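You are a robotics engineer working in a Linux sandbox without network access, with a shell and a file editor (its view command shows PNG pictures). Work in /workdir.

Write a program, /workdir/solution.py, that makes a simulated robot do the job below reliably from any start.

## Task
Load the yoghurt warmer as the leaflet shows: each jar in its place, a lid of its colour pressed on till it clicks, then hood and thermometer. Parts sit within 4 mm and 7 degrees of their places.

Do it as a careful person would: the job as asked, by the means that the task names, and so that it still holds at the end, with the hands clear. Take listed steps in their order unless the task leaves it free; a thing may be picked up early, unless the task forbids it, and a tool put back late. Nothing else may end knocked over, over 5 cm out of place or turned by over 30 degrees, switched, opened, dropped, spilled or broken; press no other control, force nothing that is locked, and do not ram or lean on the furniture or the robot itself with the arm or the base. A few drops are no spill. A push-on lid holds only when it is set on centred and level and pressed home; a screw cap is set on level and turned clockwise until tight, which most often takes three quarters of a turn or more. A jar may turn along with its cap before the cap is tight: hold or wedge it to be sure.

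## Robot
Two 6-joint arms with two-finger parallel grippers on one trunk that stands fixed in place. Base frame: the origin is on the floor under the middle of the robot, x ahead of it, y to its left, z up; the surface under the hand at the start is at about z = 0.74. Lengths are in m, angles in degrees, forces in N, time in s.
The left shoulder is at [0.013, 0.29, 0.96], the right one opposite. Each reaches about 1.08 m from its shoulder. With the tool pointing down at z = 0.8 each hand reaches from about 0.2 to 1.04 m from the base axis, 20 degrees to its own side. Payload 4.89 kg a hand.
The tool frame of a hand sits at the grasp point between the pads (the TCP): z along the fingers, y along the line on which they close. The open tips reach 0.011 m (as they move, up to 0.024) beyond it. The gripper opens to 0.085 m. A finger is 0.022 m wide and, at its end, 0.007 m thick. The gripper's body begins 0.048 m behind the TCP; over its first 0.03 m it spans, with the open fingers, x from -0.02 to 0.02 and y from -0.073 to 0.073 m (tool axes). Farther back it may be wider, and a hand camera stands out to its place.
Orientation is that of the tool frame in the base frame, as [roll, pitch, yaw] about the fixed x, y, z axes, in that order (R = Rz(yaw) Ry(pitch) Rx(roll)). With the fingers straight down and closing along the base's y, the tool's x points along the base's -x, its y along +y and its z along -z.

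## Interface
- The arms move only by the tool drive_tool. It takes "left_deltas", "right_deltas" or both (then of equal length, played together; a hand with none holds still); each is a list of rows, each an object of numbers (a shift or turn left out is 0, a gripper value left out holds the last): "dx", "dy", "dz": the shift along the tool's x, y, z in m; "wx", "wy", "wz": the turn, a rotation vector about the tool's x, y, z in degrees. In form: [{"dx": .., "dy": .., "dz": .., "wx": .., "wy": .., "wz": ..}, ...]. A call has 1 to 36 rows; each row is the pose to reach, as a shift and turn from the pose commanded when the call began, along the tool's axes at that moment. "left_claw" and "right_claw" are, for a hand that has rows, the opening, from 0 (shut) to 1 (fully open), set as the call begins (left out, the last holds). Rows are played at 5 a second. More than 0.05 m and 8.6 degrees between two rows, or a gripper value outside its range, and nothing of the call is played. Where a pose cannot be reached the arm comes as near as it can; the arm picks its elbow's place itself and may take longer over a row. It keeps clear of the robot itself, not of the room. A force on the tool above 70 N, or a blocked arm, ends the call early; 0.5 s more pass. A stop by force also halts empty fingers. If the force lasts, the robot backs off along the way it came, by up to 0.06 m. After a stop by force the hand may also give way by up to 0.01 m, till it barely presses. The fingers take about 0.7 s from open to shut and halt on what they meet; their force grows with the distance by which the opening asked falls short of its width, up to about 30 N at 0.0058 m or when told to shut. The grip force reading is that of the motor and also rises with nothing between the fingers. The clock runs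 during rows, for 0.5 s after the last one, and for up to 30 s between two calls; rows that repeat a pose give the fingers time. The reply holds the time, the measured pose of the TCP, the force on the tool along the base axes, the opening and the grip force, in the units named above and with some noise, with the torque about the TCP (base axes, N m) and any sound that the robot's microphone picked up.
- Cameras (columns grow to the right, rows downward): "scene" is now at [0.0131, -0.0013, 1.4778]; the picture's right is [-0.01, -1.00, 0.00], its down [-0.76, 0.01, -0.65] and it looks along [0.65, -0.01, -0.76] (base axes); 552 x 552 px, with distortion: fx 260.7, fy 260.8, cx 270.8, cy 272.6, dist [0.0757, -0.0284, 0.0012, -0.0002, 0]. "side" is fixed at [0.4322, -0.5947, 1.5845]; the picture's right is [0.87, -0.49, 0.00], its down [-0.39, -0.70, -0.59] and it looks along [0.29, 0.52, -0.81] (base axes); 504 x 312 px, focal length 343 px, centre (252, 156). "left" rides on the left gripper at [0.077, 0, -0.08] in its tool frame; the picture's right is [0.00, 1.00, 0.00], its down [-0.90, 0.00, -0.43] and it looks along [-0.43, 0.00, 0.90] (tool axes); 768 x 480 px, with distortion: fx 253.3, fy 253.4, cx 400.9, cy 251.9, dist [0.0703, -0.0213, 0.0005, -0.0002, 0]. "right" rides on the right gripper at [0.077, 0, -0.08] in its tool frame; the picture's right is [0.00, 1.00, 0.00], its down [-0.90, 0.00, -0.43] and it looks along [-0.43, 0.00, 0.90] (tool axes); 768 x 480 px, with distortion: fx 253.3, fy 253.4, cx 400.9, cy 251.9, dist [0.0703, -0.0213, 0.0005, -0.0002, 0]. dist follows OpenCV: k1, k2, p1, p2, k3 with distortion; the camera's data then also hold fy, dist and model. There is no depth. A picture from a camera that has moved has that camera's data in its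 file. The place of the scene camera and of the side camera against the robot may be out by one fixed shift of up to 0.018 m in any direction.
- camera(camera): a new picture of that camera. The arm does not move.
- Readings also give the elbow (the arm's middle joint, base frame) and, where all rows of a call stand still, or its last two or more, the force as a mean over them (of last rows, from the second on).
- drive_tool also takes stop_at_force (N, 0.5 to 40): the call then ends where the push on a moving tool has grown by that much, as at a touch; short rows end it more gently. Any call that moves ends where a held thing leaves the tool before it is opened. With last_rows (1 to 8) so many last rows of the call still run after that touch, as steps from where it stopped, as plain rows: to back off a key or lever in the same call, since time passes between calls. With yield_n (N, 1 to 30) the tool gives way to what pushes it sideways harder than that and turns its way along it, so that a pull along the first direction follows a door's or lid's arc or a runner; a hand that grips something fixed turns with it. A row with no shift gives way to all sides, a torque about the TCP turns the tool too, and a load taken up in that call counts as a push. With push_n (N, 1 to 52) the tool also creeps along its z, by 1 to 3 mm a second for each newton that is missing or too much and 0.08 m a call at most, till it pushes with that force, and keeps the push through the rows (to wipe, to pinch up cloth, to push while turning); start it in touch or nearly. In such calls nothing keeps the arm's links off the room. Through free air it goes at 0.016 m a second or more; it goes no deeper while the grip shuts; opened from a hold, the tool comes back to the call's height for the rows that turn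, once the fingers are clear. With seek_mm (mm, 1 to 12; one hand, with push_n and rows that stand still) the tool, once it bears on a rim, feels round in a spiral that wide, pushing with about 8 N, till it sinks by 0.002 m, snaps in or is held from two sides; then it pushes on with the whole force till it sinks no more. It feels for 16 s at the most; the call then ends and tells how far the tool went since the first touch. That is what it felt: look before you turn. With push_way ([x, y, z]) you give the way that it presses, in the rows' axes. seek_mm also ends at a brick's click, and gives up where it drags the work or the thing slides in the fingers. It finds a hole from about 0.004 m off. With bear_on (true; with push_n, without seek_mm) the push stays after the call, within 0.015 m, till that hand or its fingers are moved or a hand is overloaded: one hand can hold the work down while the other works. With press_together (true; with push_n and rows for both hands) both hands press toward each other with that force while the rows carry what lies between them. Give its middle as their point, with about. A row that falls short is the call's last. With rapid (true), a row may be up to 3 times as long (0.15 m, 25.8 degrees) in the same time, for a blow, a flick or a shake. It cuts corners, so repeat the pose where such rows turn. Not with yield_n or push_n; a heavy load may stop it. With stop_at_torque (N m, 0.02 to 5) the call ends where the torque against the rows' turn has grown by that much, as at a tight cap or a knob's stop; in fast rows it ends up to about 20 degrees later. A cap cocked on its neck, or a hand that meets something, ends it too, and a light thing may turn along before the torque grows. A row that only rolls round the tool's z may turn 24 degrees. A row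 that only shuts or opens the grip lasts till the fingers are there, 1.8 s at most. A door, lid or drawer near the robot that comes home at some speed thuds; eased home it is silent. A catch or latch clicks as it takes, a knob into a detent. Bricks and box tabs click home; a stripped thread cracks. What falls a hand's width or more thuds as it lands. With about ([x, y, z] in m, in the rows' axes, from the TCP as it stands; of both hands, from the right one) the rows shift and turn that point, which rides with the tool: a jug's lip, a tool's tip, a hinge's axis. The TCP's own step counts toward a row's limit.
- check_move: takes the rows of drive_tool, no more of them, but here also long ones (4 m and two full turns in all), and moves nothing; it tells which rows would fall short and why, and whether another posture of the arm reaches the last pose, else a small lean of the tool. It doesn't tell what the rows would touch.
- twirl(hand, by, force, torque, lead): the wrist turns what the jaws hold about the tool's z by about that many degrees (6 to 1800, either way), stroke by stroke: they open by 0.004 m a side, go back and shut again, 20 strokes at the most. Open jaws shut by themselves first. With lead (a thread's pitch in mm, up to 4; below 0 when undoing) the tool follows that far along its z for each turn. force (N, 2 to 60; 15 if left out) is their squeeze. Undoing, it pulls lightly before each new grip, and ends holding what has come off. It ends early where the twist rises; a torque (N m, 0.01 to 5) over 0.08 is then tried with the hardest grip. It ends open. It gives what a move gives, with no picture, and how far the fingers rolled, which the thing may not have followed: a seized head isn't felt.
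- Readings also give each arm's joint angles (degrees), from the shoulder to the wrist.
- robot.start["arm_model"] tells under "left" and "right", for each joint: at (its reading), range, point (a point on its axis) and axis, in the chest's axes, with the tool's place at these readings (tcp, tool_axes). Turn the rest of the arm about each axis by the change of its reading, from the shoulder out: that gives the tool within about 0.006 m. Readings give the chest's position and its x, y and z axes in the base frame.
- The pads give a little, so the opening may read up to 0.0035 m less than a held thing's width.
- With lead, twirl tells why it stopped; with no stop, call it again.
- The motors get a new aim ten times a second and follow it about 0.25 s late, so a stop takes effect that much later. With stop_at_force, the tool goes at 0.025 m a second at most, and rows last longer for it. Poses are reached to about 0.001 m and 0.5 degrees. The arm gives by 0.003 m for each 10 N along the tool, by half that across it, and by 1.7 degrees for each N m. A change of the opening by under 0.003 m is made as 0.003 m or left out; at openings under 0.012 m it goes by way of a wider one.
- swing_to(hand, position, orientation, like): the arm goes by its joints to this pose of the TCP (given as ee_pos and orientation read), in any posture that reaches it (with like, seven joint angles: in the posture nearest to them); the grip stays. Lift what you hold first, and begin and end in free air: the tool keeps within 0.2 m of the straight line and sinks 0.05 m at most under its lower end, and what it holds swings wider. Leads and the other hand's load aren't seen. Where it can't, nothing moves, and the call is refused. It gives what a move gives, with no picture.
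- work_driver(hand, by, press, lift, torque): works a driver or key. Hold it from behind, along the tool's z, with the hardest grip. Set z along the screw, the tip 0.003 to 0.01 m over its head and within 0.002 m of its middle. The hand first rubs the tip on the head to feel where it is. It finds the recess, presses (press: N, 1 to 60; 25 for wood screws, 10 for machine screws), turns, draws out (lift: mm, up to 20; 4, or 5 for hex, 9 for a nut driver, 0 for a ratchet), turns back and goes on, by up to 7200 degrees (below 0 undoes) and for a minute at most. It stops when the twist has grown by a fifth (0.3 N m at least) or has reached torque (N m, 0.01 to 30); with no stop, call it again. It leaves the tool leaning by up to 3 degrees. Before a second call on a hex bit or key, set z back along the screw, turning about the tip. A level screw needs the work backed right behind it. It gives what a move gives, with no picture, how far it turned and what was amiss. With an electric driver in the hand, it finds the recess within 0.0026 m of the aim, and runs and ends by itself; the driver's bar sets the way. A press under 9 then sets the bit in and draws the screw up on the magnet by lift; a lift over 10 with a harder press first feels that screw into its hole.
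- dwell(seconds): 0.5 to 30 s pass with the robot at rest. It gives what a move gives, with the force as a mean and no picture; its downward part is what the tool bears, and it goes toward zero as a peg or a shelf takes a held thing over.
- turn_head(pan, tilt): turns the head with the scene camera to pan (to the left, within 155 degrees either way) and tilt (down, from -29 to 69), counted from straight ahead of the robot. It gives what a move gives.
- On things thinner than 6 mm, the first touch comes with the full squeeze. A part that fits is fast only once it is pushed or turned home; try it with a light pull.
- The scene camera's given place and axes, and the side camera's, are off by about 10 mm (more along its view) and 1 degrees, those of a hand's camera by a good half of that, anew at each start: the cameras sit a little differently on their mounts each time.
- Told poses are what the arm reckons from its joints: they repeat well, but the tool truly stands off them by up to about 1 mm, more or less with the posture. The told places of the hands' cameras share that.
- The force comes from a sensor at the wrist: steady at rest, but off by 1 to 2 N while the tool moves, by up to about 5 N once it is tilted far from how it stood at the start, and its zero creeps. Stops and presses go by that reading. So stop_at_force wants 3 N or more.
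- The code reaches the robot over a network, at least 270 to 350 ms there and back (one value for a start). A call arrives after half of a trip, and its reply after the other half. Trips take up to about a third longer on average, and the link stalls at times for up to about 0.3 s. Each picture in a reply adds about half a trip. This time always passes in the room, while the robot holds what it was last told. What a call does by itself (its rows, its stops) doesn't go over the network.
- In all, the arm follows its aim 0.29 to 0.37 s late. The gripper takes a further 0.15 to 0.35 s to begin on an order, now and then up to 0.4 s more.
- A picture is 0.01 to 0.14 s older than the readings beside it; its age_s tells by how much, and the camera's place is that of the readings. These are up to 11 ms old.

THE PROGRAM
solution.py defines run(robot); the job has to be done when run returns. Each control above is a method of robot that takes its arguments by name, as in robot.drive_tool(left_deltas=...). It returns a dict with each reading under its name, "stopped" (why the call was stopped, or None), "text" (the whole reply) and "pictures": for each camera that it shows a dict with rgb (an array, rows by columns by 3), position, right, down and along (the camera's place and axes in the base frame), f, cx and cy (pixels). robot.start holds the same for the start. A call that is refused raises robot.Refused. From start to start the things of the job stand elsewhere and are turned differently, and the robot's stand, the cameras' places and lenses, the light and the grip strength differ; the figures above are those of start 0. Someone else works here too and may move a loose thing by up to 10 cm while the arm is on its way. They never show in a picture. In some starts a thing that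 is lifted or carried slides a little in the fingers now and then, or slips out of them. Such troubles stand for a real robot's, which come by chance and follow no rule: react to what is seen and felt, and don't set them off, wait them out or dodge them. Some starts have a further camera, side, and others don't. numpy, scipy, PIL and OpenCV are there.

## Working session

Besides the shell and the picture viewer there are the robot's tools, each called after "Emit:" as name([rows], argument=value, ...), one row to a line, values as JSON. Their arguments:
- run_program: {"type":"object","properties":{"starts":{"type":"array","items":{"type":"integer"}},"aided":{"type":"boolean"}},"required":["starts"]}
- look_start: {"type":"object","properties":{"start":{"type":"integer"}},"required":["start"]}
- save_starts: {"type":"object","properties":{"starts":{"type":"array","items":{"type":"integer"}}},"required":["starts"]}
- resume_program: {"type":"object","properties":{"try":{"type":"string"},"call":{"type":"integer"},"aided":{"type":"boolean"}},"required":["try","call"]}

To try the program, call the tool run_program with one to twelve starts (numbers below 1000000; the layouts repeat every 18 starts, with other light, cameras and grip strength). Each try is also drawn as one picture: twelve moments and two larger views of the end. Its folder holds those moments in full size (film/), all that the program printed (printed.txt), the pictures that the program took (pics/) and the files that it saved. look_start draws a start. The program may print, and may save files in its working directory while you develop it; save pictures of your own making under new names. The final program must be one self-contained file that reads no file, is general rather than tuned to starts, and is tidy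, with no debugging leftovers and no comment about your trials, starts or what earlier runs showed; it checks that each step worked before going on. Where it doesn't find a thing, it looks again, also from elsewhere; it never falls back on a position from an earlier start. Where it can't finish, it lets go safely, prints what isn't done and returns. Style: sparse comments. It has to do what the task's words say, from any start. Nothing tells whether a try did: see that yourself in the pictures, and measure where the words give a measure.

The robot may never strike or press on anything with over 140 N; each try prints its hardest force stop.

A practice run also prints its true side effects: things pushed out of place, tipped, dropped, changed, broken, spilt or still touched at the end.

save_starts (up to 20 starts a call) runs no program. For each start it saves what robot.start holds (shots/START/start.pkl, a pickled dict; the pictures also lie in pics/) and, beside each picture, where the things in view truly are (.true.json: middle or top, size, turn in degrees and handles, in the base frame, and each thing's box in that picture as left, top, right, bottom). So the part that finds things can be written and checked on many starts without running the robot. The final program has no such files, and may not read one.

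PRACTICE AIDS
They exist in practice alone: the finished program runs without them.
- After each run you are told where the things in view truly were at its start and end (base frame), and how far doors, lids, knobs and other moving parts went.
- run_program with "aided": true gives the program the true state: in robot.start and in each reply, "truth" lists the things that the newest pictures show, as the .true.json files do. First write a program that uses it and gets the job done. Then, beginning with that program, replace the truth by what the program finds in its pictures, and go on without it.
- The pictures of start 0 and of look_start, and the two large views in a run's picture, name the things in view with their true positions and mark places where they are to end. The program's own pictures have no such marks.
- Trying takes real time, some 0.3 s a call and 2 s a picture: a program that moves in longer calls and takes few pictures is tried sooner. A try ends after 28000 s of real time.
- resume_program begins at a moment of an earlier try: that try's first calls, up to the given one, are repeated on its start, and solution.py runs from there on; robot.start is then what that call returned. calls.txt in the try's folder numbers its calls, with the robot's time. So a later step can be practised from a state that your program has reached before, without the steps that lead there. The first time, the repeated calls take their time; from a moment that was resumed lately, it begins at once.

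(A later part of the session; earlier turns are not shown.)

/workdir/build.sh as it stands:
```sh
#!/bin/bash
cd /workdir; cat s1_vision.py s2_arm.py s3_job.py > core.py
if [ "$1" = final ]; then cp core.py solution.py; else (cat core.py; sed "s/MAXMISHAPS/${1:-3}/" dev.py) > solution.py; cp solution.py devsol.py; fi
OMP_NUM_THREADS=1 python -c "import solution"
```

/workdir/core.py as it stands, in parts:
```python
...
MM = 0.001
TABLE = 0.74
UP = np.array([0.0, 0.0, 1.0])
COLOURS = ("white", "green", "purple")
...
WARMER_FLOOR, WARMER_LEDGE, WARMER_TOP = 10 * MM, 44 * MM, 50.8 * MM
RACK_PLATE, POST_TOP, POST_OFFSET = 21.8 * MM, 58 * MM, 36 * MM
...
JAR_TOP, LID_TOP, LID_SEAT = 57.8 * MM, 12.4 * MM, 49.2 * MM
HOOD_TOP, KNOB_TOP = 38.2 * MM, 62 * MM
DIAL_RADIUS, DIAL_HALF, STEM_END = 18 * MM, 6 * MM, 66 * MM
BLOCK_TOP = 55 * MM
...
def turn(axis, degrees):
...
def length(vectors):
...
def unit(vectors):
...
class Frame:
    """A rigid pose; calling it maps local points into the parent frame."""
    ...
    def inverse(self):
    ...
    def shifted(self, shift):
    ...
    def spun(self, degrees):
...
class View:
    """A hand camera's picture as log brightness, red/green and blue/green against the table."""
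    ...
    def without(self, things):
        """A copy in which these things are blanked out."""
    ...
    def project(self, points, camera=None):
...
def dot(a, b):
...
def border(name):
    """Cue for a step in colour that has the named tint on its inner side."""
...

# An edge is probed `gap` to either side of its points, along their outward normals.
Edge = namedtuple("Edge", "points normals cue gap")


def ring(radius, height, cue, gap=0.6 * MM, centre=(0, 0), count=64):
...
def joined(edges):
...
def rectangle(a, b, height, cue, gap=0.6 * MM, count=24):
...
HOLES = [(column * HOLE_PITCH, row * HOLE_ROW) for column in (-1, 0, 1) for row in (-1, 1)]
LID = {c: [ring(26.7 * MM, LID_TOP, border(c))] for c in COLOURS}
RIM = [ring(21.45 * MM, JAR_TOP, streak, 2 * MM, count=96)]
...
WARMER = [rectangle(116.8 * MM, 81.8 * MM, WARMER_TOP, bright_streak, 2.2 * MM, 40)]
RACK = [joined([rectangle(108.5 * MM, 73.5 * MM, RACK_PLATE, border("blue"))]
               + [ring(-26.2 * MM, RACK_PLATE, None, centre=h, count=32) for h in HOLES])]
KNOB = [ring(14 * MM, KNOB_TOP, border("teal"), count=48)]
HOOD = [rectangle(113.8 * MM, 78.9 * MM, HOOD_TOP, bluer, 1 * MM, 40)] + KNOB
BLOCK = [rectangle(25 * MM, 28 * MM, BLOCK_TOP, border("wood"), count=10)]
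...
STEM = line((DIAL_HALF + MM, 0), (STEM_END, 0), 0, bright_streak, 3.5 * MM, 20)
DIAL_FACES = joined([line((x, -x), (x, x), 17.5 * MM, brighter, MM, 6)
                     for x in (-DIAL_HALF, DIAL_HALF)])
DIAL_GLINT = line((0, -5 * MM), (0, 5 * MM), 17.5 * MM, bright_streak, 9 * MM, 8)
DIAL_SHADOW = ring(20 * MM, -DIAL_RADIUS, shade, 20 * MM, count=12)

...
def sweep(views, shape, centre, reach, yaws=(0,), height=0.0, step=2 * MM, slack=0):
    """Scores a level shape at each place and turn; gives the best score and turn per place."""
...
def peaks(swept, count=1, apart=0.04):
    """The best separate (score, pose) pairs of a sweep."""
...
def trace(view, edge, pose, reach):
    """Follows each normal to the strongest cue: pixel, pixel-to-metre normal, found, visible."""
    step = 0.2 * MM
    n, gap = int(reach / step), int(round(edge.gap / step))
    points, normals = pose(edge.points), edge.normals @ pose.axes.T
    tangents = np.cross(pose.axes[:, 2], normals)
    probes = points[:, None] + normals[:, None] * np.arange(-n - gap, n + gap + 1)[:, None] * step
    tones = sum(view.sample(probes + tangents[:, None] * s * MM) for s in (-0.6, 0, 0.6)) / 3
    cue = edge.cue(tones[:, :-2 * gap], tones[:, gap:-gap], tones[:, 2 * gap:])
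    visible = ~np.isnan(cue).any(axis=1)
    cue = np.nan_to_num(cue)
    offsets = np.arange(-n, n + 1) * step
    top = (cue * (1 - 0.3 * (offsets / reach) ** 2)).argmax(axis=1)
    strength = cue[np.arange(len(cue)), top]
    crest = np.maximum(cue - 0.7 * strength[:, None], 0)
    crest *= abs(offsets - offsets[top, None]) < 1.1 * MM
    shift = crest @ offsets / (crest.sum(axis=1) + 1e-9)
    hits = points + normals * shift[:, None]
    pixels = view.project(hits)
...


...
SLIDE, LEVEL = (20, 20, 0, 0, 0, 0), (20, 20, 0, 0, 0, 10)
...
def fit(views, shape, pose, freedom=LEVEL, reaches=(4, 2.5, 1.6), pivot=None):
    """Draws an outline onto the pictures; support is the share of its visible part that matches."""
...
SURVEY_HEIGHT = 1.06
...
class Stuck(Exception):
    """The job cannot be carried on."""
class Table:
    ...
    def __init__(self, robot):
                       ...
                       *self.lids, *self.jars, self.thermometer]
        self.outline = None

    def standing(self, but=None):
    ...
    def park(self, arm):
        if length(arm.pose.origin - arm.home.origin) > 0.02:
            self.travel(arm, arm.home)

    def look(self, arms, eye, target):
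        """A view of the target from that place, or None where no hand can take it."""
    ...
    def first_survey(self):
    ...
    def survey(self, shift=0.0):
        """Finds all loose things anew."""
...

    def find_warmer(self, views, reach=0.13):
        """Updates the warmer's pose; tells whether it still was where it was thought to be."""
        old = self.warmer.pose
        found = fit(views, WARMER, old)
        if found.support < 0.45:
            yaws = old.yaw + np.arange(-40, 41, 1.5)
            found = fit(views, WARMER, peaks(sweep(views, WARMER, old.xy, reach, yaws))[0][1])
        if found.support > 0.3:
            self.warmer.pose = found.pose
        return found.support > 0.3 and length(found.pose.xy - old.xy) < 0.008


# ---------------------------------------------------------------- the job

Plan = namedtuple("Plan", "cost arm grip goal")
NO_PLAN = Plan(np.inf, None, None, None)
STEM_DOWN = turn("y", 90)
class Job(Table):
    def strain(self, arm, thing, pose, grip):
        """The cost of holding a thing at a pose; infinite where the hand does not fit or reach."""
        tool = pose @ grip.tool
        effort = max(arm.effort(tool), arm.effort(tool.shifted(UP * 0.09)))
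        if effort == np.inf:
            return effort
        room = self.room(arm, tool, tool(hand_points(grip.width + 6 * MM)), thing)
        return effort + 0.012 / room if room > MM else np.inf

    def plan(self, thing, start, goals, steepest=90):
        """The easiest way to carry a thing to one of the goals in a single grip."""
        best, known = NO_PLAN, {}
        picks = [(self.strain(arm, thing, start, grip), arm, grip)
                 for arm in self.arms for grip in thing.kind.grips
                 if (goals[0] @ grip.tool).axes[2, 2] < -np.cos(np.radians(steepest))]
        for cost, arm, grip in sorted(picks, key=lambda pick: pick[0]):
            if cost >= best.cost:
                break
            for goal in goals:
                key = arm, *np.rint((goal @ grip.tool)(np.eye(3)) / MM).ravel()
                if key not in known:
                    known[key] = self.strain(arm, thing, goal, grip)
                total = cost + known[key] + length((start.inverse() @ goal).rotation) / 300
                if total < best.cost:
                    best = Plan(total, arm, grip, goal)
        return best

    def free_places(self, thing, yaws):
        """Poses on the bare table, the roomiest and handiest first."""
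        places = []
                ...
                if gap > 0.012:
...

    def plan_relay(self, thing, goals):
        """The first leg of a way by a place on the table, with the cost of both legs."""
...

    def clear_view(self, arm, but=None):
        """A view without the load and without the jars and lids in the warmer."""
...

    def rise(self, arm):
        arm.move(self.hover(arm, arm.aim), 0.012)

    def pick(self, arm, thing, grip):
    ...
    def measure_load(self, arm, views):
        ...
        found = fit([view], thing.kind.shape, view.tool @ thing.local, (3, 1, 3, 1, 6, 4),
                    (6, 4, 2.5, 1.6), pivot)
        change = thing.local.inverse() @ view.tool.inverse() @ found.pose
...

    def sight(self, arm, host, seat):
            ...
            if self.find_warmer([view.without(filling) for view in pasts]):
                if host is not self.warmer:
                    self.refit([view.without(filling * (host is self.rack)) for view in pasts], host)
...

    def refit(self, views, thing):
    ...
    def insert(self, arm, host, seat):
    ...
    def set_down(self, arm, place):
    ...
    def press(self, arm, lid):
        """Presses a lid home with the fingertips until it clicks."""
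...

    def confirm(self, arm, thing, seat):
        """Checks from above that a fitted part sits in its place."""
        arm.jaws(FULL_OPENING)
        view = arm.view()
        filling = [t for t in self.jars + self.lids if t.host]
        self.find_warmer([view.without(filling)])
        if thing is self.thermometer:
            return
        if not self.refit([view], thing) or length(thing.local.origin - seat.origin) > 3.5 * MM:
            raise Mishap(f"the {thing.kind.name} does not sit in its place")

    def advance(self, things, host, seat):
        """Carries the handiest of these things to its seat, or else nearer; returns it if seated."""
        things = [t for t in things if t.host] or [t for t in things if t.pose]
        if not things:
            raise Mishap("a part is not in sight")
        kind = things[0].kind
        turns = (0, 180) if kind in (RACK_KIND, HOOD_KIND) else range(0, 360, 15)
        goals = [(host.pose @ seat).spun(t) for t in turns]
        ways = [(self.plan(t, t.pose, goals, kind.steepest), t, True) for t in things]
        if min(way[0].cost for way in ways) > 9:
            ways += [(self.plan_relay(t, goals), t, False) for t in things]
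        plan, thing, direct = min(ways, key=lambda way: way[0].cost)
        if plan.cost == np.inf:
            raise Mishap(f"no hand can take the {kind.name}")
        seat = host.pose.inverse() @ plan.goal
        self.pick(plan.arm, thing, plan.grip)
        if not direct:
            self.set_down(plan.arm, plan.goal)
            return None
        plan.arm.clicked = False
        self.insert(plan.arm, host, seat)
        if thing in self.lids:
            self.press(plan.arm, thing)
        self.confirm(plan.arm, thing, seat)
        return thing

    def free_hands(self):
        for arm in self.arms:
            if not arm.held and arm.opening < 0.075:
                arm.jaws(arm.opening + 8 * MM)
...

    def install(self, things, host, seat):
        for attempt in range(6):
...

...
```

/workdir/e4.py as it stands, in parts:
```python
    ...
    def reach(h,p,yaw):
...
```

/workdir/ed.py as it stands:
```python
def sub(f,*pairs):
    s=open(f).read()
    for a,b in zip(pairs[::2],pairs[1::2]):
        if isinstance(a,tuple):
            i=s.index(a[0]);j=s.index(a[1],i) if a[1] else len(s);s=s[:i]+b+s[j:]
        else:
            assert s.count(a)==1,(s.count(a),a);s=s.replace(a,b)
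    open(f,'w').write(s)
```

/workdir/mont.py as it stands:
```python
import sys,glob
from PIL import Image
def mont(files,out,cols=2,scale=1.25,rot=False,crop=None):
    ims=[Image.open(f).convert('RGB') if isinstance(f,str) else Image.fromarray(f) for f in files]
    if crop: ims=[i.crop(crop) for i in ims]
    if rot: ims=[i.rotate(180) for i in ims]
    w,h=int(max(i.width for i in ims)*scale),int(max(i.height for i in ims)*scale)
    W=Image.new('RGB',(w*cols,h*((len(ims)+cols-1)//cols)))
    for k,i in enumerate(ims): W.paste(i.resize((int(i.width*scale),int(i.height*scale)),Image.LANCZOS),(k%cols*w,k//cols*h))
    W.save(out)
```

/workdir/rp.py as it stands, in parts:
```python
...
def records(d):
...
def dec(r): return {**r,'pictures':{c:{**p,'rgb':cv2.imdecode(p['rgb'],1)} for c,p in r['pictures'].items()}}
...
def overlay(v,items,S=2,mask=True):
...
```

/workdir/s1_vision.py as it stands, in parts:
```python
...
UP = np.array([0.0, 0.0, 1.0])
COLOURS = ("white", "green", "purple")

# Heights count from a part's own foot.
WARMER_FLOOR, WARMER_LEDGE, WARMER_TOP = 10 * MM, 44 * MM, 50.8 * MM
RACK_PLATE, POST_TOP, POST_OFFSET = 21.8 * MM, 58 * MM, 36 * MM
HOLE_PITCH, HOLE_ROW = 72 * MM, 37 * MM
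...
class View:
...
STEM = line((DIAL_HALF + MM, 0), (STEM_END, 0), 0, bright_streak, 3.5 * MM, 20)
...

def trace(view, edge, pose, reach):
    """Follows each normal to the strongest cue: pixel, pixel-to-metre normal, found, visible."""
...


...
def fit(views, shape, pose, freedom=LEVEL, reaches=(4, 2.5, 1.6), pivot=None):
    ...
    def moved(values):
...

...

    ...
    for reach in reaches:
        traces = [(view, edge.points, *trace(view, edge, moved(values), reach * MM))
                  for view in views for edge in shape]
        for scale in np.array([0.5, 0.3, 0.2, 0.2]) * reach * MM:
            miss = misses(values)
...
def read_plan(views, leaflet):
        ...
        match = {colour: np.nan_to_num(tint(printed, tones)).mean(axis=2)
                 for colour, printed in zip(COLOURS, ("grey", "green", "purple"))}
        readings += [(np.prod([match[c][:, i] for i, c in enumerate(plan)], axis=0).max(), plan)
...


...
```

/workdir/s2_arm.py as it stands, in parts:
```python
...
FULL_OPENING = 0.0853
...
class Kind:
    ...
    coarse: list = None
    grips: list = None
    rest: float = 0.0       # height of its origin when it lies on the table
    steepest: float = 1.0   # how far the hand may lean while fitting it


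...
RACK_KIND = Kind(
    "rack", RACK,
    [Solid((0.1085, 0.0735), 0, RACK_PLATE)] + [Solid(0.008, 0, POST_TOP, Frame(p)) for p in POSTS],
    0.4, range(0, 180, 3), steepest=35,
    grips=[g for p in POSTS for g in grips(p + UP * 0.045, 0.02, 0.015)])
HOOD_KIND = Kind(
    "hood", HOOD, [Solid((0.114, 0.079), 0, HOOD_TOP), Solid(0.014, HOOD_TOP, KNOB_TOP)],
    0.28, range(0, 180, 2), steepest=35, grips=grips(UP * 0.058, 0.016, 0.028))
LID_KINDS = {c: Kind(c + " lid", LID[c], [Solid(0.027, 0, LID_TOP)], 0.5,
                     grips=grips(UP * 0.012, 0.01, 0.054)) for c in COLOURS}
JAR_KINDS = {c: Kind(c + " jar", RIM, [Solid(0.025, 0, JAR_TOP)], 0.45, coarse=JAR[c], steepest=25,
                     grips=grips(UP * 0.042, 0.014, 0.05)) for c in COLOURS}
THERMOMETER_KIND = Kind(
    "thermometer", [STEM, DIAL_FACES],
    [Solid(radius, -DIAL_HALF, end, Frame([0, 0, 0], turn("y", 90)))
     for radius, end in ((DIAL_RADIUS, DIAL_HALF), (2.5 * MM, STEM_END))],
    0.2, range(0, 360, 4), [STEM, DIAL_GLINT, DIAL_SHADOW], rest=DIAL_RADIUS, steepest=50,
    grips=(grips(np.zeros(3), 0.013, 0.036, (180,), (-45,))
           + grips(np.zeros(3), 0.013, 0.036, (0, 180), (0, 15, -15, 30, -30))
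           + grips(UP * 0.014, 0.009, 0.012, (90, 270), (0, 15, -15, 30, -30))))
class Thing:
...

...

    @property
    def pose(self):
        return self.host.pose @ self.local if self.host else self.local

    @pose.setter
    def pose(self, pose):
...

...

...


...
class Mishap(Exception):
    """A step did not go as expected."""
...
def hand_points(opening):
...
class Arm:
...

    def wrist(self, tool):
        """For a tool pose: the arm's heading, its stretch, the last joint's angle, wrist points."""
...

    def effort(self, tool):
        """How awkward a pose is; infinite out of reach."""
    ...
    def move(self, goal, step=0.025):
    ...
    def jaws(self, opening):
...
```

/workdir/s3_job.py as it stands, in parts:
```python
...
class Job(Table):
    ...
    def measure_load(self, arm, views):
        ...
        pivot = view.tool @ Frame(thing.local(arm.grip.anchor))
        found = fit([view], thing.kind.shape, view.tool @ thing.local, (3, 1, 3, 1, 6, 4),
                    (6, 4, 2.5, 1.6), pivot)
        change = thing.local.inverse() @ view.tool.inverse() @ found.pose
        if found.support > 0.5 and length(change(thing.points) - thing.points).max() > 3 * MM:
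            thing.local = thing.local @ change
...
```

View /workdir/v/a.png

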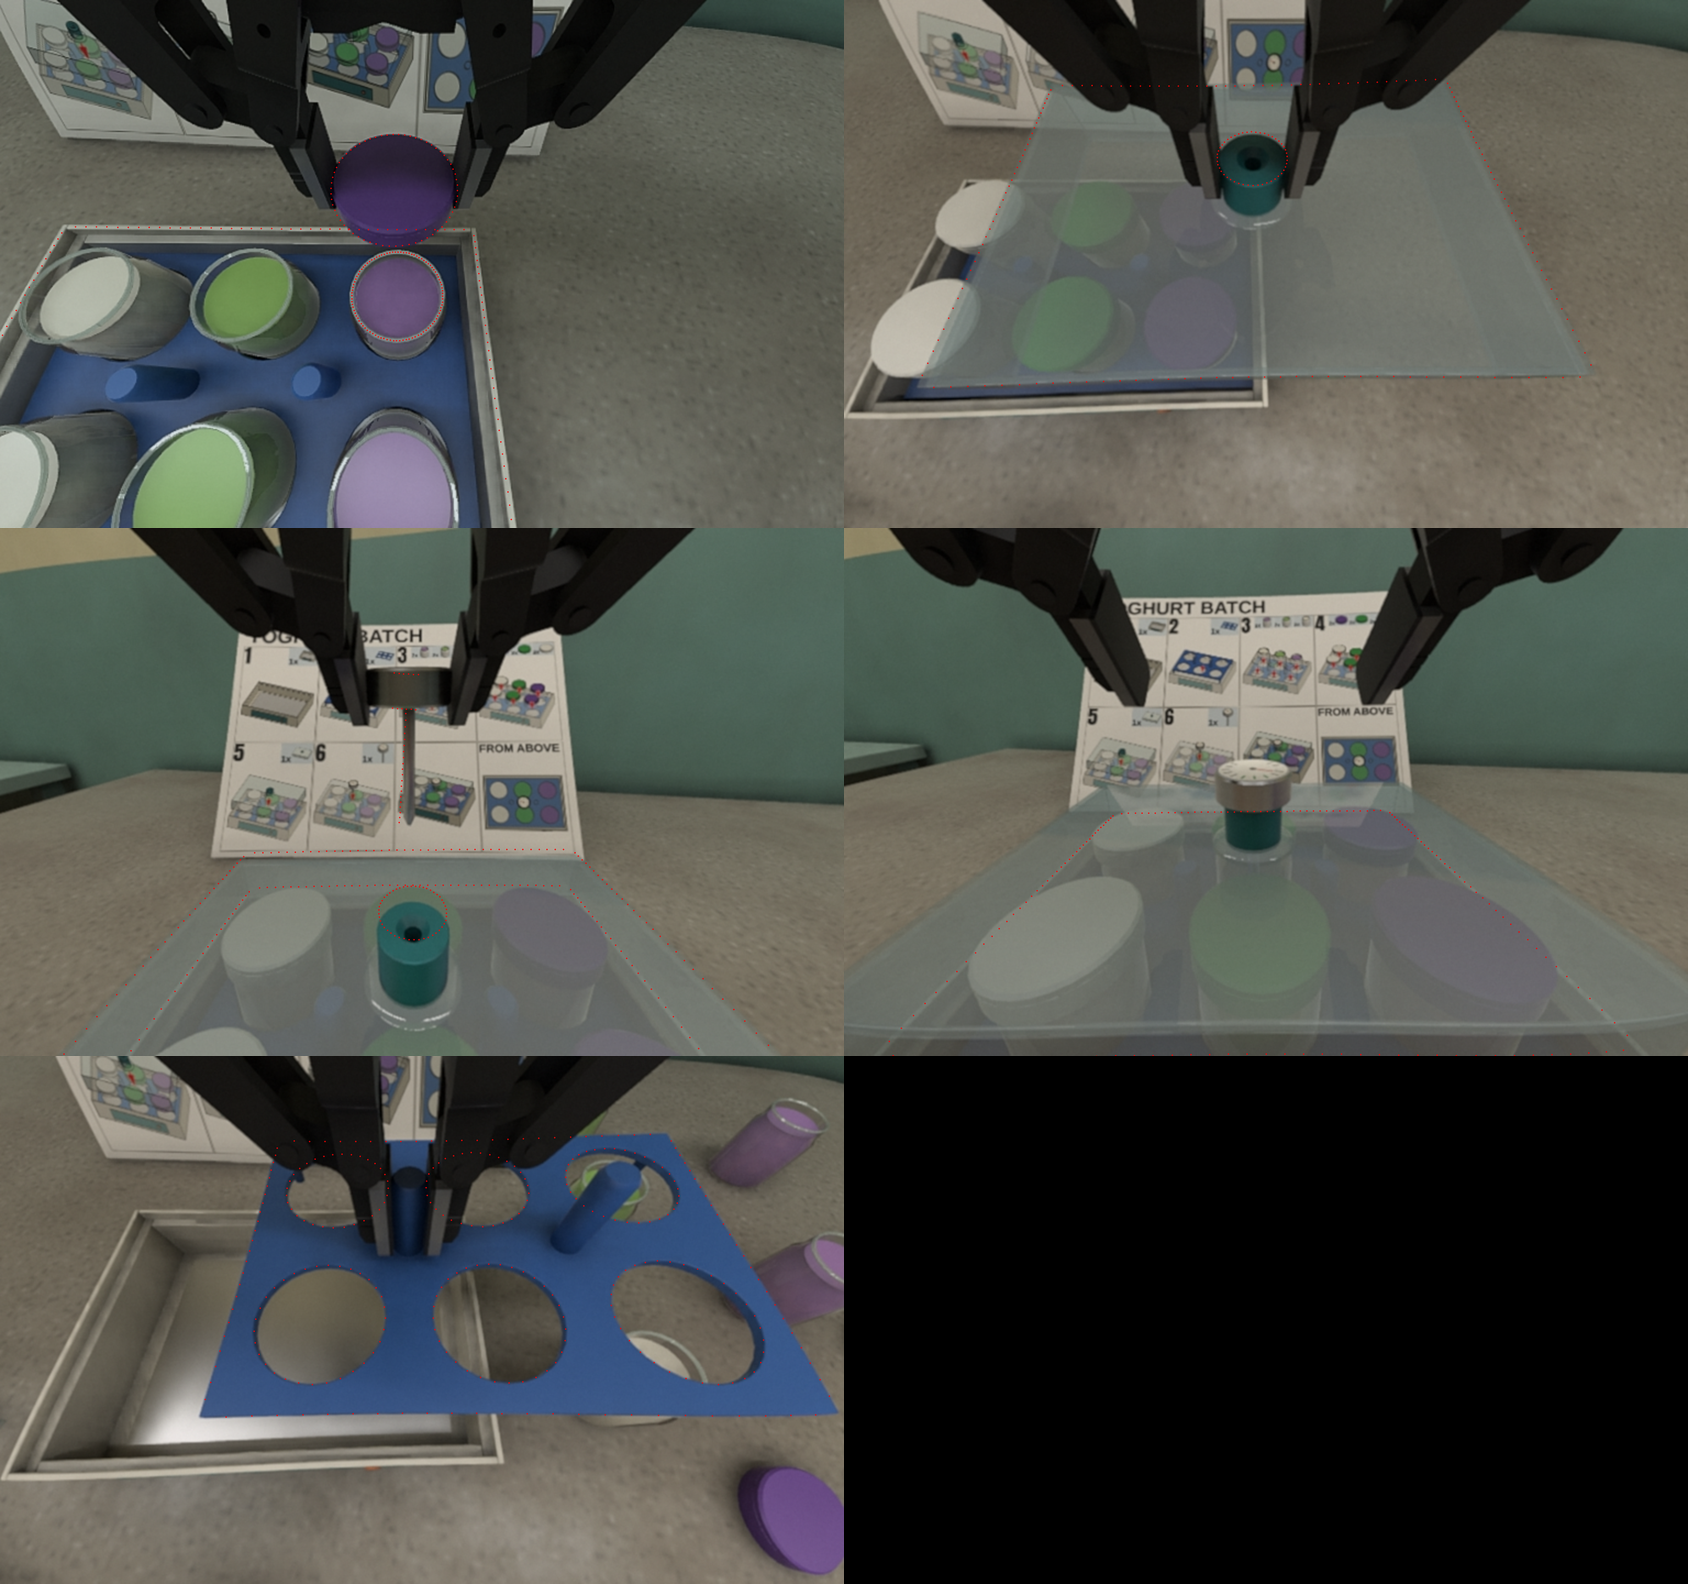

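```bash
cd /workdir && export OMP_NUM_THREADS=1 && python - <<'E'
from ed import sub
sub('s1_vision.py',
'''outward normals.
Edge = namedtuple("Edge", "points normals cue gap")''','''outward normals.
# Where it faces the camera, the outline runs along the foot of the `wall` under it.
Edge = namedtuple("Edge", "points normals cue gap wall", defaults=[0])''',
"LID = {c: [ring(26.7 * MM, LID_TOP, border(c))] for c in COLOURS}",
'''LID = {c: [ring(26.8 * MM, LID_TOP, border(c))._replace(wall=12 * MM * (c != "white"))]
       for c in COLOURS}''',
'''border("blue"))]
''','''border("blue"))._replace(wall=3.5 * MM)]
''',
'count=48)]\nHOOD','count=48)._replace(wall=21 * MM)]\nHOOD',
"    tangents = np.cross(pose.axes[:, 2], normals)\n",
'''    points -= np.outer(dot(view.camera.origin - points, normals) > 0, pose.axes[:, 2] * edge.wall)
    tangents = np.cross(pose.axes[:, 2], normals)
''',
"    visible = ~np.isnan(cue).any(axis=1)\n",
"    steep = unit(view.camera.origin - points) @ pose.axes[:, 2] > 0.4\n    visible = steep & ~np.isnan(cue).any(axis=1)\n",
"18 * MM, 6 * MM, 66 * MM","18 * MM, 6.5 * MM, 65.5 * MM",
"DIAL_SHADOW =",'DIAL_FACE = [ring(17.5 * MM, 0, brighter, MM)]\nDIAL_SHADOW =',
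"DIAL_FACES =","DIAL_SIDES =")
sub('s2_arm.py',"DIAL_FACES","DIAL_SIDES")
sub('s3_job.py',
("    def find_warmer(","\n\n# ---------------------------------------------------------------- the job"),
'''    def find_warmer(self, views, reach=0.13):
        """Updates the warmer's pose; tells whether it still was where it was thought to be."""
        closed = self.hood.host is self.warmer
        mark, shape, swing = (self.hood, KNOB, 0) if closed else (self.warmer, WARMER, 39)
        old = mark.pose
        scores, places, yaws = sweep(views, shape, old.xy, reach,
                                     old.yaw + np.arange(-swing, swing + 1, 1.5),
                                     old.origin[2] - TABLE)
        scores[length(places - old.origin) < 0.005] *= 1.15
        found = fit(views, shape, peaks((scores, places, yaws))[0][1], (2, 2, 0, 0, 0, swing / 30))
        if found.support > 0.3:
            self.warmer.pose = found.pose @ old.inverse() @ self.warmer.pose
        return found.support > 0.3 and length(found.pose.xy - old.xy) < 0.008
''',
('''    def strain(self''','''    def free_places'''),
'''    def strain(self, arm, thing, pose, grip):
        """The cost of holding a thing at a pose; infinite where the hand does not fit or reach."""
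        tool = pose @ grip.tool
        key = arm, thing, *np.rint(tool(np.eye(3)) / MM).ravel()
        if key not in self.strains:
            cost = max(arm.effort(tool), arm.effort(tool.shifted(UP * 0.09)))
            if cost < np.inf:
                room = self.room(arm, tool, tool(hand_points(grip.width + 6 * MM)), thing)
                cost += 0.012 / room if room > MM else np.inf
            self.strains[key] = cost
        return self.strains[key]

    def plan(self, thing, start, goals, steepest=90):
        """The easiest way to carry a thing to one of the goals in a single grip."""
        best = NO_PLAN
        picks = [(self.strain(arm, thing, start, grip) + 0.5 * arm.parked, arm, grip)
                 for arm in self.arms for grip in thing.kind.grips
                 if (goals[0] @ grip.tool).axes[2, 2] < -np.cos(np.radians(steepest))]
        for cost, arm, grip in sorted(picks, key=lambda pick: pick[0]):
            if cost >= best.cost:
                break
            for goal in goals:
                twist = 3 - np.sum(start.axes * goal.axes)
                total = cost + self.strain(arm, thing, goal, grip) + twist / 8
                if total < best.cost:
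                    best = Plan(total, arm, thing, grip, goal)
        return best

''',
'"cost arm grip goal")\nNO_PLAN = Plan(np.inf, None, None, None)','"cost arm thing grip goal")\nNO_PLAN = Plan(np.inf, None, None, None, None)\nTask = namedtuple("Task", "kind host seat")',
"        self.outline = None\n","        self.outline, self.strains, self.fitted = None, {}, []\n",
"        if length(arm.pose.origin - arm.home.origin) > 0.02:\n","        if not arm.parked:\n",
("    def clear_view","    def rise"),"",
"if host is not self.warmer:","if host not in (self.warmer, self.hood):",
"(6, 4, 2.5, 1.6), pivot)","pivot=pivot)",
("    def confirm(","    def free_hands"),
'''    def confirm(self, arm, thing, seat):
        """Checks from above that a fitted part sits in its place."""
        arm.jaws(FULL_OPENING)
        if thing is self.thermometer:
            face = Frame(thing.pose([-DIAL_HALF, 0, 0]))
            view = self.look([arm], face([-0.04, 0, 0.13]), face.origin)
            found = fit([view], DIAL_FACE, face, SLIDE)
            seated = found.support > 0.4 and length(found.pose.xy - face.xy) < 4 * MM
        else:
            view = arm.view()
            self.find_warmer([view.without(t for t in self.jars + self.lids if t.host)]
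                             if thing is not self.hood else [view])
            seated = (self.refit([view], thing)
                      and length(thing.local.origin - seat.origin) < 3.5 * MM)
        if not seated:
            raise Mishap(f"the {thing.kind.name} does not sit in its place")

    def goals(self, task):
        turns = (0, 180) if task.kind in (RACK_KIND, HOOD_KIND) else range(0, 360, 15)
        return [(task.host.pose @ task.seat).spun(t) for t in turns]

    def advance(self, tasks):
        """Carries the handiest part to its seat, or else to where a hand can take it there."""
        self.strains.clear()
        pairs = [(thing, task) for thing, task in product(self.standing(), tasks)
                 if thing.kind is task.kind and thing not in self.fitted]
        pairs = [pair for pair in pairs if pair[0].host] or pairs
        if not pairs:
            raise Mishap(f"no {tasks[0].kind.name} is in sight")
        ways = [(self.plan(thing, thing.pose, self.goals(task), task.kind.steepest), task)
                for thing, task in pairs]
        plan, task = min(ways, key=lambda way: way[0].cost - 20 * self.goals(way[1])[0].origin[0])
        if plan.cost > 9:
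            for thing, some in dict(pairs).items():
                relay = self.plan_relay(thing, self.goals(some))
                if relay.cost < plan.cost:
                    plan, task = relay, None
        _, arm, thing, grip, goal = plan
        if not thing:
            raise Mishap(f"no hand can take the {task.kind.name}")
        if task:
            seat = task.host.pose.inverse() @ goal
            self.pick(arm, thing, grip)
            arm.clicked = False
            self.insert(arm, task.host, seat)
            if thing in self.lids:
                self.press(arm, thing)
            self.confirm(arm, thing, seat)
            self.fitted.append(thing)
            tasks.remove(task)
        else:
            self.pick(arm, thing, grip)
            self.set_down(arm, goal)

''',
("    def install(","\n\ndef run"),
'''    def install(self, tasks):
        for attempt in range(2 * len(tasks) + 6):
            try:
                self.advance(tasks)
                if not tasks:
                    return
            except Mishap as mishap:
                print(f"Trying again: {mishap}.")
                self.free_hands()
                self.survey((0, 0.04, -0.04)[attempt % 3])
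        raise Stuck(f"the {tasks[0].kind.name} could not be fitted")

    def load_warmer(self):
        for arm in self.arms:
            arm.move(Frame([*arm.aim.xy, SURVEY_HEIGHT], arm.aim.axes))
        colours = self.first_survey()
        self.install([Task(RACK_KIND, self.warmer, Frame(UP * WARMER_FLOOR))])
        way = np.sign(self.rack.local.axes[0, 0])
        self.install([Task(JAR_KINDS[colour], self.rack, Frame([way * x, way * y, 0]))
                      for (x, y), colour in zip(HOLES, colours)])
        self.install([Task(lid.kind, jar, Frame(UP * LID_SEAT))
                      for lid, jar in zip(self.lids, self.jars)])
        self.install([Task(HOOD_KIND, self.warmer, Frame(UP * WARMER_LEDGE))])
        self.install([Task(THERMOMETER_KIND, self.hood,
                           Frame(UP * (KNOB_TOP + DIAL_HALF), STEM_DOWN))])
''')
sub('s2_arm.py',"    def wrist(self, tool):",'''    @property
    def parked(self):
        return length(self.pose.origin - self.home.origin) < 0.02

    def wrist(self, tool):''')
E
./build.sh 2
cat > t8.py <<'E'
from core import *
import rp
np.set_printoptions(precision=1,suppress=True,linewidth=170)
R=rp.records('runs/009_start2')
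M={'right':np.array([-3.5,-.4,-6,-6.5,3.7,.8])*MM,'left':np.array([1.8,-6.8,-.4,-4.6,-.5,8.8])*MM}
def view(n):
    s=R[n][1]['camera'];k=7 if s=='right' else 20
    g=View({**R[k-1][2],**rp.dec(R[k][2])},s,M[s]).grey
    return View({**R[n-1][2],**rp.dec(R[n][2])},s,M[s],g)
for n in range(48,322):
    if R[n][0]!='camera': continue
    w=R[n-1][2][R[n][1]['camera']+'_grip_width']
    v=view(n)
    if w<.06 and abs(w-.0495)>.002 or n in(286,301,48,63):
        t=min(R[n][2]['truth'],key=lambda t:length(t['centre']-v.tool.origin)+('therm' in t['name'])+(t['name']=='yoghurt warmer'))
        P=Frame(np.array(t['centre'])-UP*t['size'][2]/2,turn('z',t['yaw']*('lid' not in t['name'])))
        shs=list(LID.values()) if 'lid' in t['name'] else [RACK] if 'rack' in t['name'] else [HOOD,KNOB]
        for sh in shs:
            f=fit([v],sh,P,(3,3,3,6,6,4) if sh is not KNOB else SLIDE);d=P.inverse()@f.pose
            if f.support>.3: print(n,t['name'],round(f.support,2),d.origin/MM,d.rotation)
        if 'hood' in t['name']: print('  ',[(round(s,2),(p.xy-P.xy)/MM) for s,p in peaks(sweep([v],KNOB,P.xy,.13,height=P.origin[2]-TABLE),2,.01)])
E
python t8.py
```

```text
48 jar rack 0.73 [ 0.4 -0.1 -0.9] [-0.3 -0.2 -0.4]
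55 jar rack 0.73 [ 0.1 -0.1 -0.7] [-0.3 -0.3 -0.4]
57 jar rack 0.73 [ 0.8 -0.2 -1.2] [-0.4 -0.2 -0.4]
63 jar rack 0.72 [ 0.1 -0.1 -1.3] [-0.1 -0.2  0.2]
166 jar lid 0.55 [-0.9 -1.  -0.6] [ 0.6 -2.7 -0. ]
185 jar lid 0.52 [-1.6 -0.4 -1.5] [-1.2 -2.4  0. ]
202 jar lid 0.31 [ 0.2 -0.  -0.2] [ 1. -0.  0.]
223 jar lid 0.53 [-1.3  0.4 -0.7] [-2.5 -1.8  0. ]
247 jar lid 0.49 [-0.1 -0.1 -0.6] [-0.7 -2.1 -0. ]
270 jar lid 0.46 [ 0.3 -0.5 -0.1] [-1.2 -0.9 -0. ]
286 warmer hood 0.65 [ 0.4  0.1 -0.3] [-0.4 -0.5  0.4]
286 warmer hood 0.52 [ 0.5 -1.1  0. ] [0. 0. 0.]
   [(np.float32(0.86), array([0., 0.])), (np.float32(0.7), array([-10.,   0.]))]
293 warmer hood 0.41 [ 1.2 -0.3  0.1] [-0.3  1.3 -0.5]
   [(np.float32(0.35), array([-14.,  -2.])), (np.float32(0.27), array([-12., -12.]))]
295 warmer hood 0.39 [ 0.2 -0.1 -1. ] [ 0.7  0.2 -0.9]
295 warmer hood 0.44 [ 0.3 -1.8  0. ] [0. 0. 0.]
   [(np.float32(0.37), array([-12.,  -2.])), (np.float32(0.27), array([-2.,  0.]))]
301 warmer hood 0.69 [ 0.  -1.  -0.7] [-0.3 -0.3 -0.3]
301 warmer hood 0.52 [ 0.2 -2.2  0. ] [0. 0. 0.]
   [(np.float32(0.87), array([-2.,  0.])), (np.float32(0.73), array([-12.,  -2.]))]
313 warmer hood 0.51 [ 0.3 -1.  -1.1] [ 0.3 -0.1 -0.4]
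313 warmer hood 0.58 [ 0.2 -2.5  0. ] [0. 0. 0.]
   [(np.float32(0.84), array([-2.,  0.])), (np.float32(0.72), array([-12.,  -2.]))]
```

```bash
cd /workdir && export OMP_NUM_THREADS=1 && sed -i '/^for n in range(48/,$d' t8.py && cat > t9.py <<'E'
from t8 import *
from mont import mont
ims=[]
for n,name,sh in((166,'lid',[ring(.027,.0124,0),ring(.027,0,0)]),(185,'lid',[ring(.027,.0124,0),ring(.027,0,0)]),(202,'lid',[ring(.027,.0124,0),ring(.027,0,0)]),(313,'hood',[ring(.014,.062,0,count=24),ring(.014,.041,0,count=24)]),(295,'hood',[ring(.014,.062,0,count=24),ring(.014,.041,0,count=24)]),(55,'rack',RACK)):
    v=view(n);t=min([t for t in R[n][2]['truth'] if name in t['name']],key=lambda t:length(t['centre']-v.tool.origin))
    P=Frame(np.array(t['centre'])-UP*t['size'][2]/2,turn('z',t['yaw']))
    u=np.int32(v.project(P([0,0,.05*(name=='hood')]))+[0,-70*(name=='rack')]);r=75
    ims.append(rp.overlay(v,[(sh,P,(255,0,0))],4,False)[(u[1]-r)*4:(u[1]+r)*4,(u[0]-r)*4:(u[0]+r)*4])
mont(ims,'v/a.png',3,1,True)
E
python t9.py
```

```text
(no output)
```

View /workdir/v/a.png

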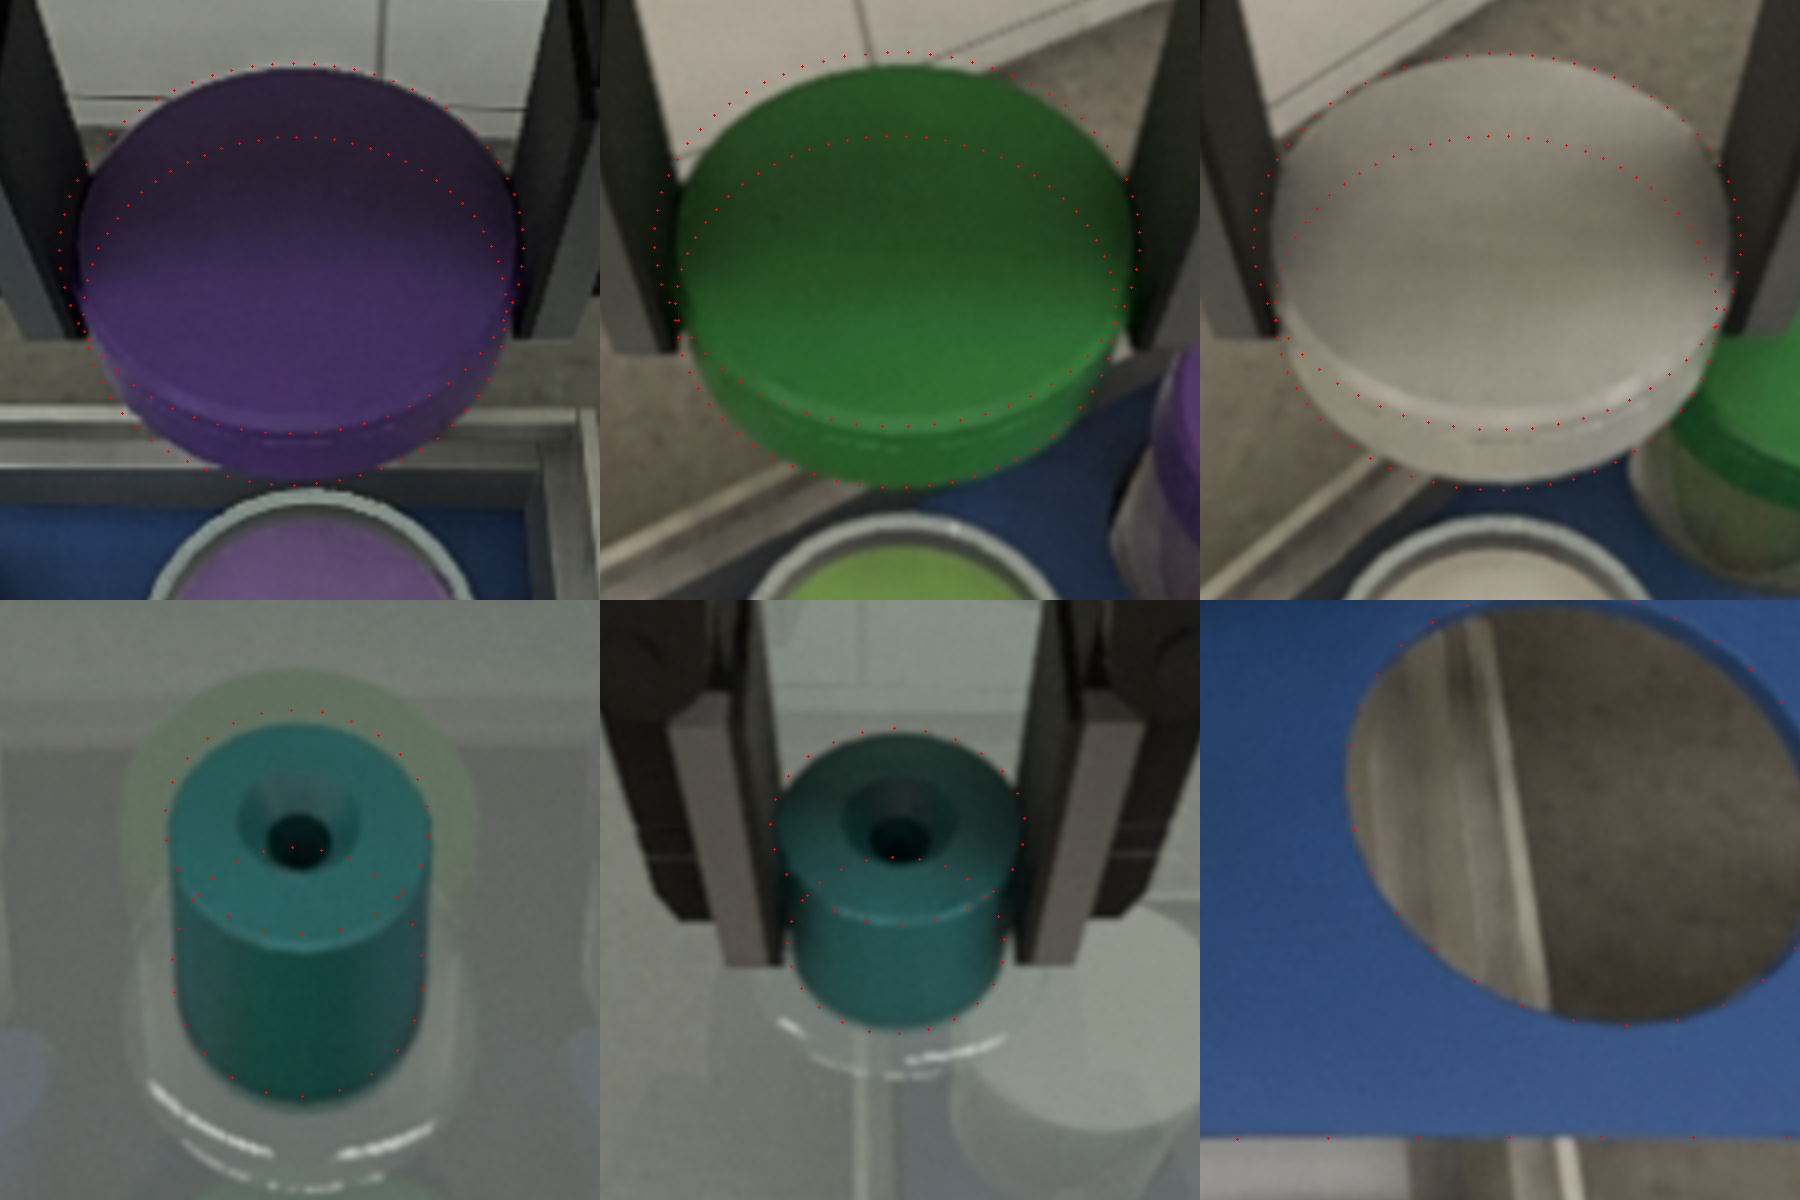

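```bash
cd /workdir && export OMP_NUM_THREADS=1 && python - <<'E'
from ed import sub
sub('s1_vision.py',
"    points -= np.outer(dot(view.camera.origin - points, normals) > 0, pose.axes[:, 2] * edge.wall)\n","",
"def trace(",'''def outline(view, edge, pose):
    facing = dot(pose.inverse()(view.camera.origin) - edge.points, edge.normals) > 0
    return edge._replace(points=edge.points - np.outer(facing, UP * edge.wall))


def trace(''',
'''        traces = [(view, edge.points, *trace(view, edge, moved(values), reach * MM))
                  for view in views for edge in shape]
''','''        edges = [(view, outline(view, edge, moved(values))) for view in views for edge in shape]
        traces = [(view, edge.points, *trace(view, edge, moved(values), reach * MM))
                  for view, edge in edges]
''',
("LID = {","RIM ="),'''LID_SIDE = {c: [ring(26.5 * MM, LID_TOP, border(hue))._replace(wall=12.4 * MM)]
            for c, hue in HUES.items()}
LID = {**LID_SIDE, "white": [ring(26.5 * MM, LID_TOP, border("white"))]}
''',
'COLOURS = ("white", "green", "purple")\n','COLOURS = ("white", "green", "purple")\nHUES = dict(zip(COLOURS, ("grey", "green", "purple")))\n',
'zip(COLOURS, ("grey", "green", "purple"))}','HUES.items()}',
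'._replace(wall=21 * MM)]','._replace(wall=21 * MM),\n        ring(-3.4 * MM, KNOB_TOP - 3 * MM, brighter, count=24)]')
sub('s2_arm.py',"    grips: list = None\n","    in_hand: list = None\n    grips: list = None\n",
"LID_TOP)], 0.5,\n","LID_TOP)], 0.5, in_hand=LID_SIDE[c],\n",
"steepest=50,\n","steepest=50,\n    in_hand=[STEM._replace(cue=streak)],\n")
sub('s3_job.py',"found = fit([view], thing.kind.shape, view.tool @ thing.local, (3, 1, 3, 1, 6, 4),\n                    pivot=pivot)",
"found = fit([view], thing.kind.in_hand or thing.kind.shape, view.tool @ thing.local,\n                    (3, 1, 3, 1, 6, 4), pivot=pivot)",
"if found.support > 0.5 and length(change","if thing is not self.thermometer and found.support > 0.5 and length(change")
E
./build.sh 2
cat > t9.py <<'E'
from t8 import *
for n in range(48,322):
    if R[n][0]!='camera': continue
    w=R[n-1][2][R[n][1]['camera']+'_grip_width']
    v=view(n)
    if w<.06 and abs(w-.0495)>.002 or n in(286,301,48,63):
        t=min(R[n][2]['truth'],key=lambda t:length(t['centre']-v.tool.origin)+('therm' in t['name'])+(t['name']=='yoghurt warmer'))
        P=Frame(np.array(t['centre'])-UP*t['size'][2]/2,turn('z',t['yaw']*('lid' not in t['name'])))
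        shs=list(LID_SIDE.values()) if 'lid' in t['name'] else [RACK] if 'rack' in t['name'] else [HOOD,KNOB]
        for sh in shs:
            f=fit([v],sh,P,(3,3,3,6,6,4) if sh is not KNOB else SLIDE);d=P.inverse()@f.pose
            if f.support>.3: print(n,t['name'],round(f.support,2),d.origin/MM,d.rotation)
        if 'hood' in t['name']: print('  ',[(round(float(s),2),(p.xy-P.xy)/MM) for s,p in peaks(sweep([v],KNOB,P.xy,.13,height=P.origin[2]-TABLE),2,.01)])
E
python t9.py
```

```text
48 jar rack 0.71 [ 0.4  0.1 -0.9] [-0.4 -0.1 -0.5]
55 jar rack 0.69 [ 0.2  0.1 -0.6] [-0.4 -0.2 -0.5]
57 jar rack 0.68 [ 0.9 -0.  -1.1] [-0.4 -0.1 -0.4]
63 jar rack 0.63 [ 0.1 -0.  -1.2] [-0.3 -0.2  0.2]
166 jar lid 0.67 [-2.1 -1.1  2.2] [-0.5 -1.4 -0. ]
166 jar lid 1.0 [ 1.  -0.5 -1.4] [ 0.  -0.1  0. ]
185 jar lid 0.7 [-3.3  0.3  1.8] [-2.2 -1.1 -0. ]
185 jar lid 0.96 [ 0.2 -1.1 -2. ] [-0.2  0.1  0. ]
202 jar lid 0.93 [-0.3 -0.1  0.7] [ 1.2 -0.1 -0. ]
223 jar lid 0.66 [-2.   0.2  1.6] [ 0.4 -1.7  0.1]
223 jar lid 1.0 [ 0.3 -0.9 -1.4] [-0.3 -0.1 -0. ]
247 jar lid 0.37 [ 0.5 -0.4  1.3] [-0.1  0.7  0. ]
247 jar lid 0.95 [ 1.2 -0.  -1.1] [ 0.  -0.7  0. ]
270 jar lid 0.93 [-0.   0.2 -0.1] [-0.1  0.3  0. ]
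286 warmer hood 0.67 [ 0.6  0.  -0.3] [-0.5 -0.2  0.4]
286 warmer hood 0.46 [0.2 0.8 0. ] [0. 0. 0.]
   [(0.88, array([0., 0.])), (0.47, array([-10.,   0.]))]
293 warmer hood 0.51 [0.3 0.2 0.3] [-0.   0.5 -0.7]
293 warmer hood 0.75 [0.8 0.6 0. ] [0. 0. 0.]
   [(0.41, array([-2.,  0.])), (0.28, array([-82., -12.]))]
295 warmer hood 0.42 [ 0.6  0.1 -0.2] [-0.2 -0.3 -0.1]
295 warmer hood 0.76 [0.3 0.4 0. ] [0. 0. 0.]
   [(0.47, array([-2.,  0.])), (0.28, array([-80., -24.]))]
301 warmer hood 0.71 [ 0.2 -1.  -0.7] [-0.3 -0.1 -0.3]
301 warmer hood 0.4 [ 0.6 -1.1  0. ] [0. 0. 0.]
   [(0.89, array([-2.,  0.])), (0.49, array([-12.,  -2.]))]
313 warmer hood 0.58 [ 0.4  0.  -1.4] [ 0.  -0.2 -0.7]
313 warmer hood 0.65 [ 0.2 -1.1  0. ] [0. 0. 0.]
   [(0.87, array([-2.,  0.])), (0.56, array([-14.,  -2.]))]
```

```bash
cd /workdir && export OMP_NUM_THREADS=1 && cat > t9.py <<'E'
from t8 import *
vs=[]
for n in(48,55,57,63):
    t=[t for t in R[n][2]['truth'] if 'rack' in t['name']][0];vs.append((view(n),Frame(np.array(t['centre'])-UP*t['size'][2]/2,turn('z',t['yaw']))))
for wall in(0,1,2,3):
  for r in(25.9,26.2,26.5):
    sh=[joined([rectangle(108.5 * MM, 73.5 * MM, RACK_PLATE, border("blue"))._replace(wall=wall*MM)]+ [ring(-r * MM, RACK_PLATE, None, centre=h, count=32) for h in HOLES])]
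    fs=[fit([v],sh,P,(3,3,3,6,6,4)) for v,P in vs];print(wall,r,[round(float(f.support),2) for f in fs],np.array([(f.pose.origin-P.origin)[2]/MM for f,(v,P) in zip(fs,vs)]))
E
python t9.py
```

```text
0 25.9 [0.9, 0.78, 0.75, 0.81] [-0.8 -0.8 -1.3 -1.2]
0 26.2 [0.92, 0.86, 0.83, 0.86] [-0.8 -0.7 -1.2 -1.2]
0 26.5 [0.81, 0.85, 0.82, 0.83] [-0.9 -0.7 -1.2 -1.3]
1 25.9 [0.86, 0.83, 0.78, 0.8] [-0.9 -0.8 -1.3 -1.1]
1 26.2 [0.85, 0.79, 0.79, 0.81] [-0.8 -0.8 -1.3 -1.2]
1 26.5 [0.8, 0.75, 0.75, 0.82] [-0.8 -0.7 -1.2 -1.3]
2 25.9 [0.87, 0.78, 0.81, 0.66] [-0.8 -0.7 -1.2 -1.2]
2 26.2 [0.95, 0.9, 0.93, 0.82] [-0.8 -0.7 -1.2 -1.2]
2 26.5 [0.9, 0.83, 0.86, 0.87] [-0.8 -0.7 -1.2 -1.2]
3 25.9 [0.61, 0.58, 0.57, 0.53] [-0.9 -0.8 -1.2 -1.4]
3 26.2 [0.78, 0.84, 0.84, 0.68] [-0.8 -0.6 -1.1 -1.2]
3 26.5 [0.9, 0.95, 0.93, 0.8] [-0.6 -0.6 -1.1 -1.2]
```

```bash
cd /workdir && sed -i 's/POST_OFFSET = 21.8 \* MM/POST_OFFSET = 21 * MM/; s/wall=3.5 \* MM/wall=2 * MM/; s/ring(26.5 \* MM, LID_TOP, border(hue))/ring(26.3 * MM, LID_TOP, border(hue))/' s1_vision.py && ./build.sh 2
```

```text
(no output)
```

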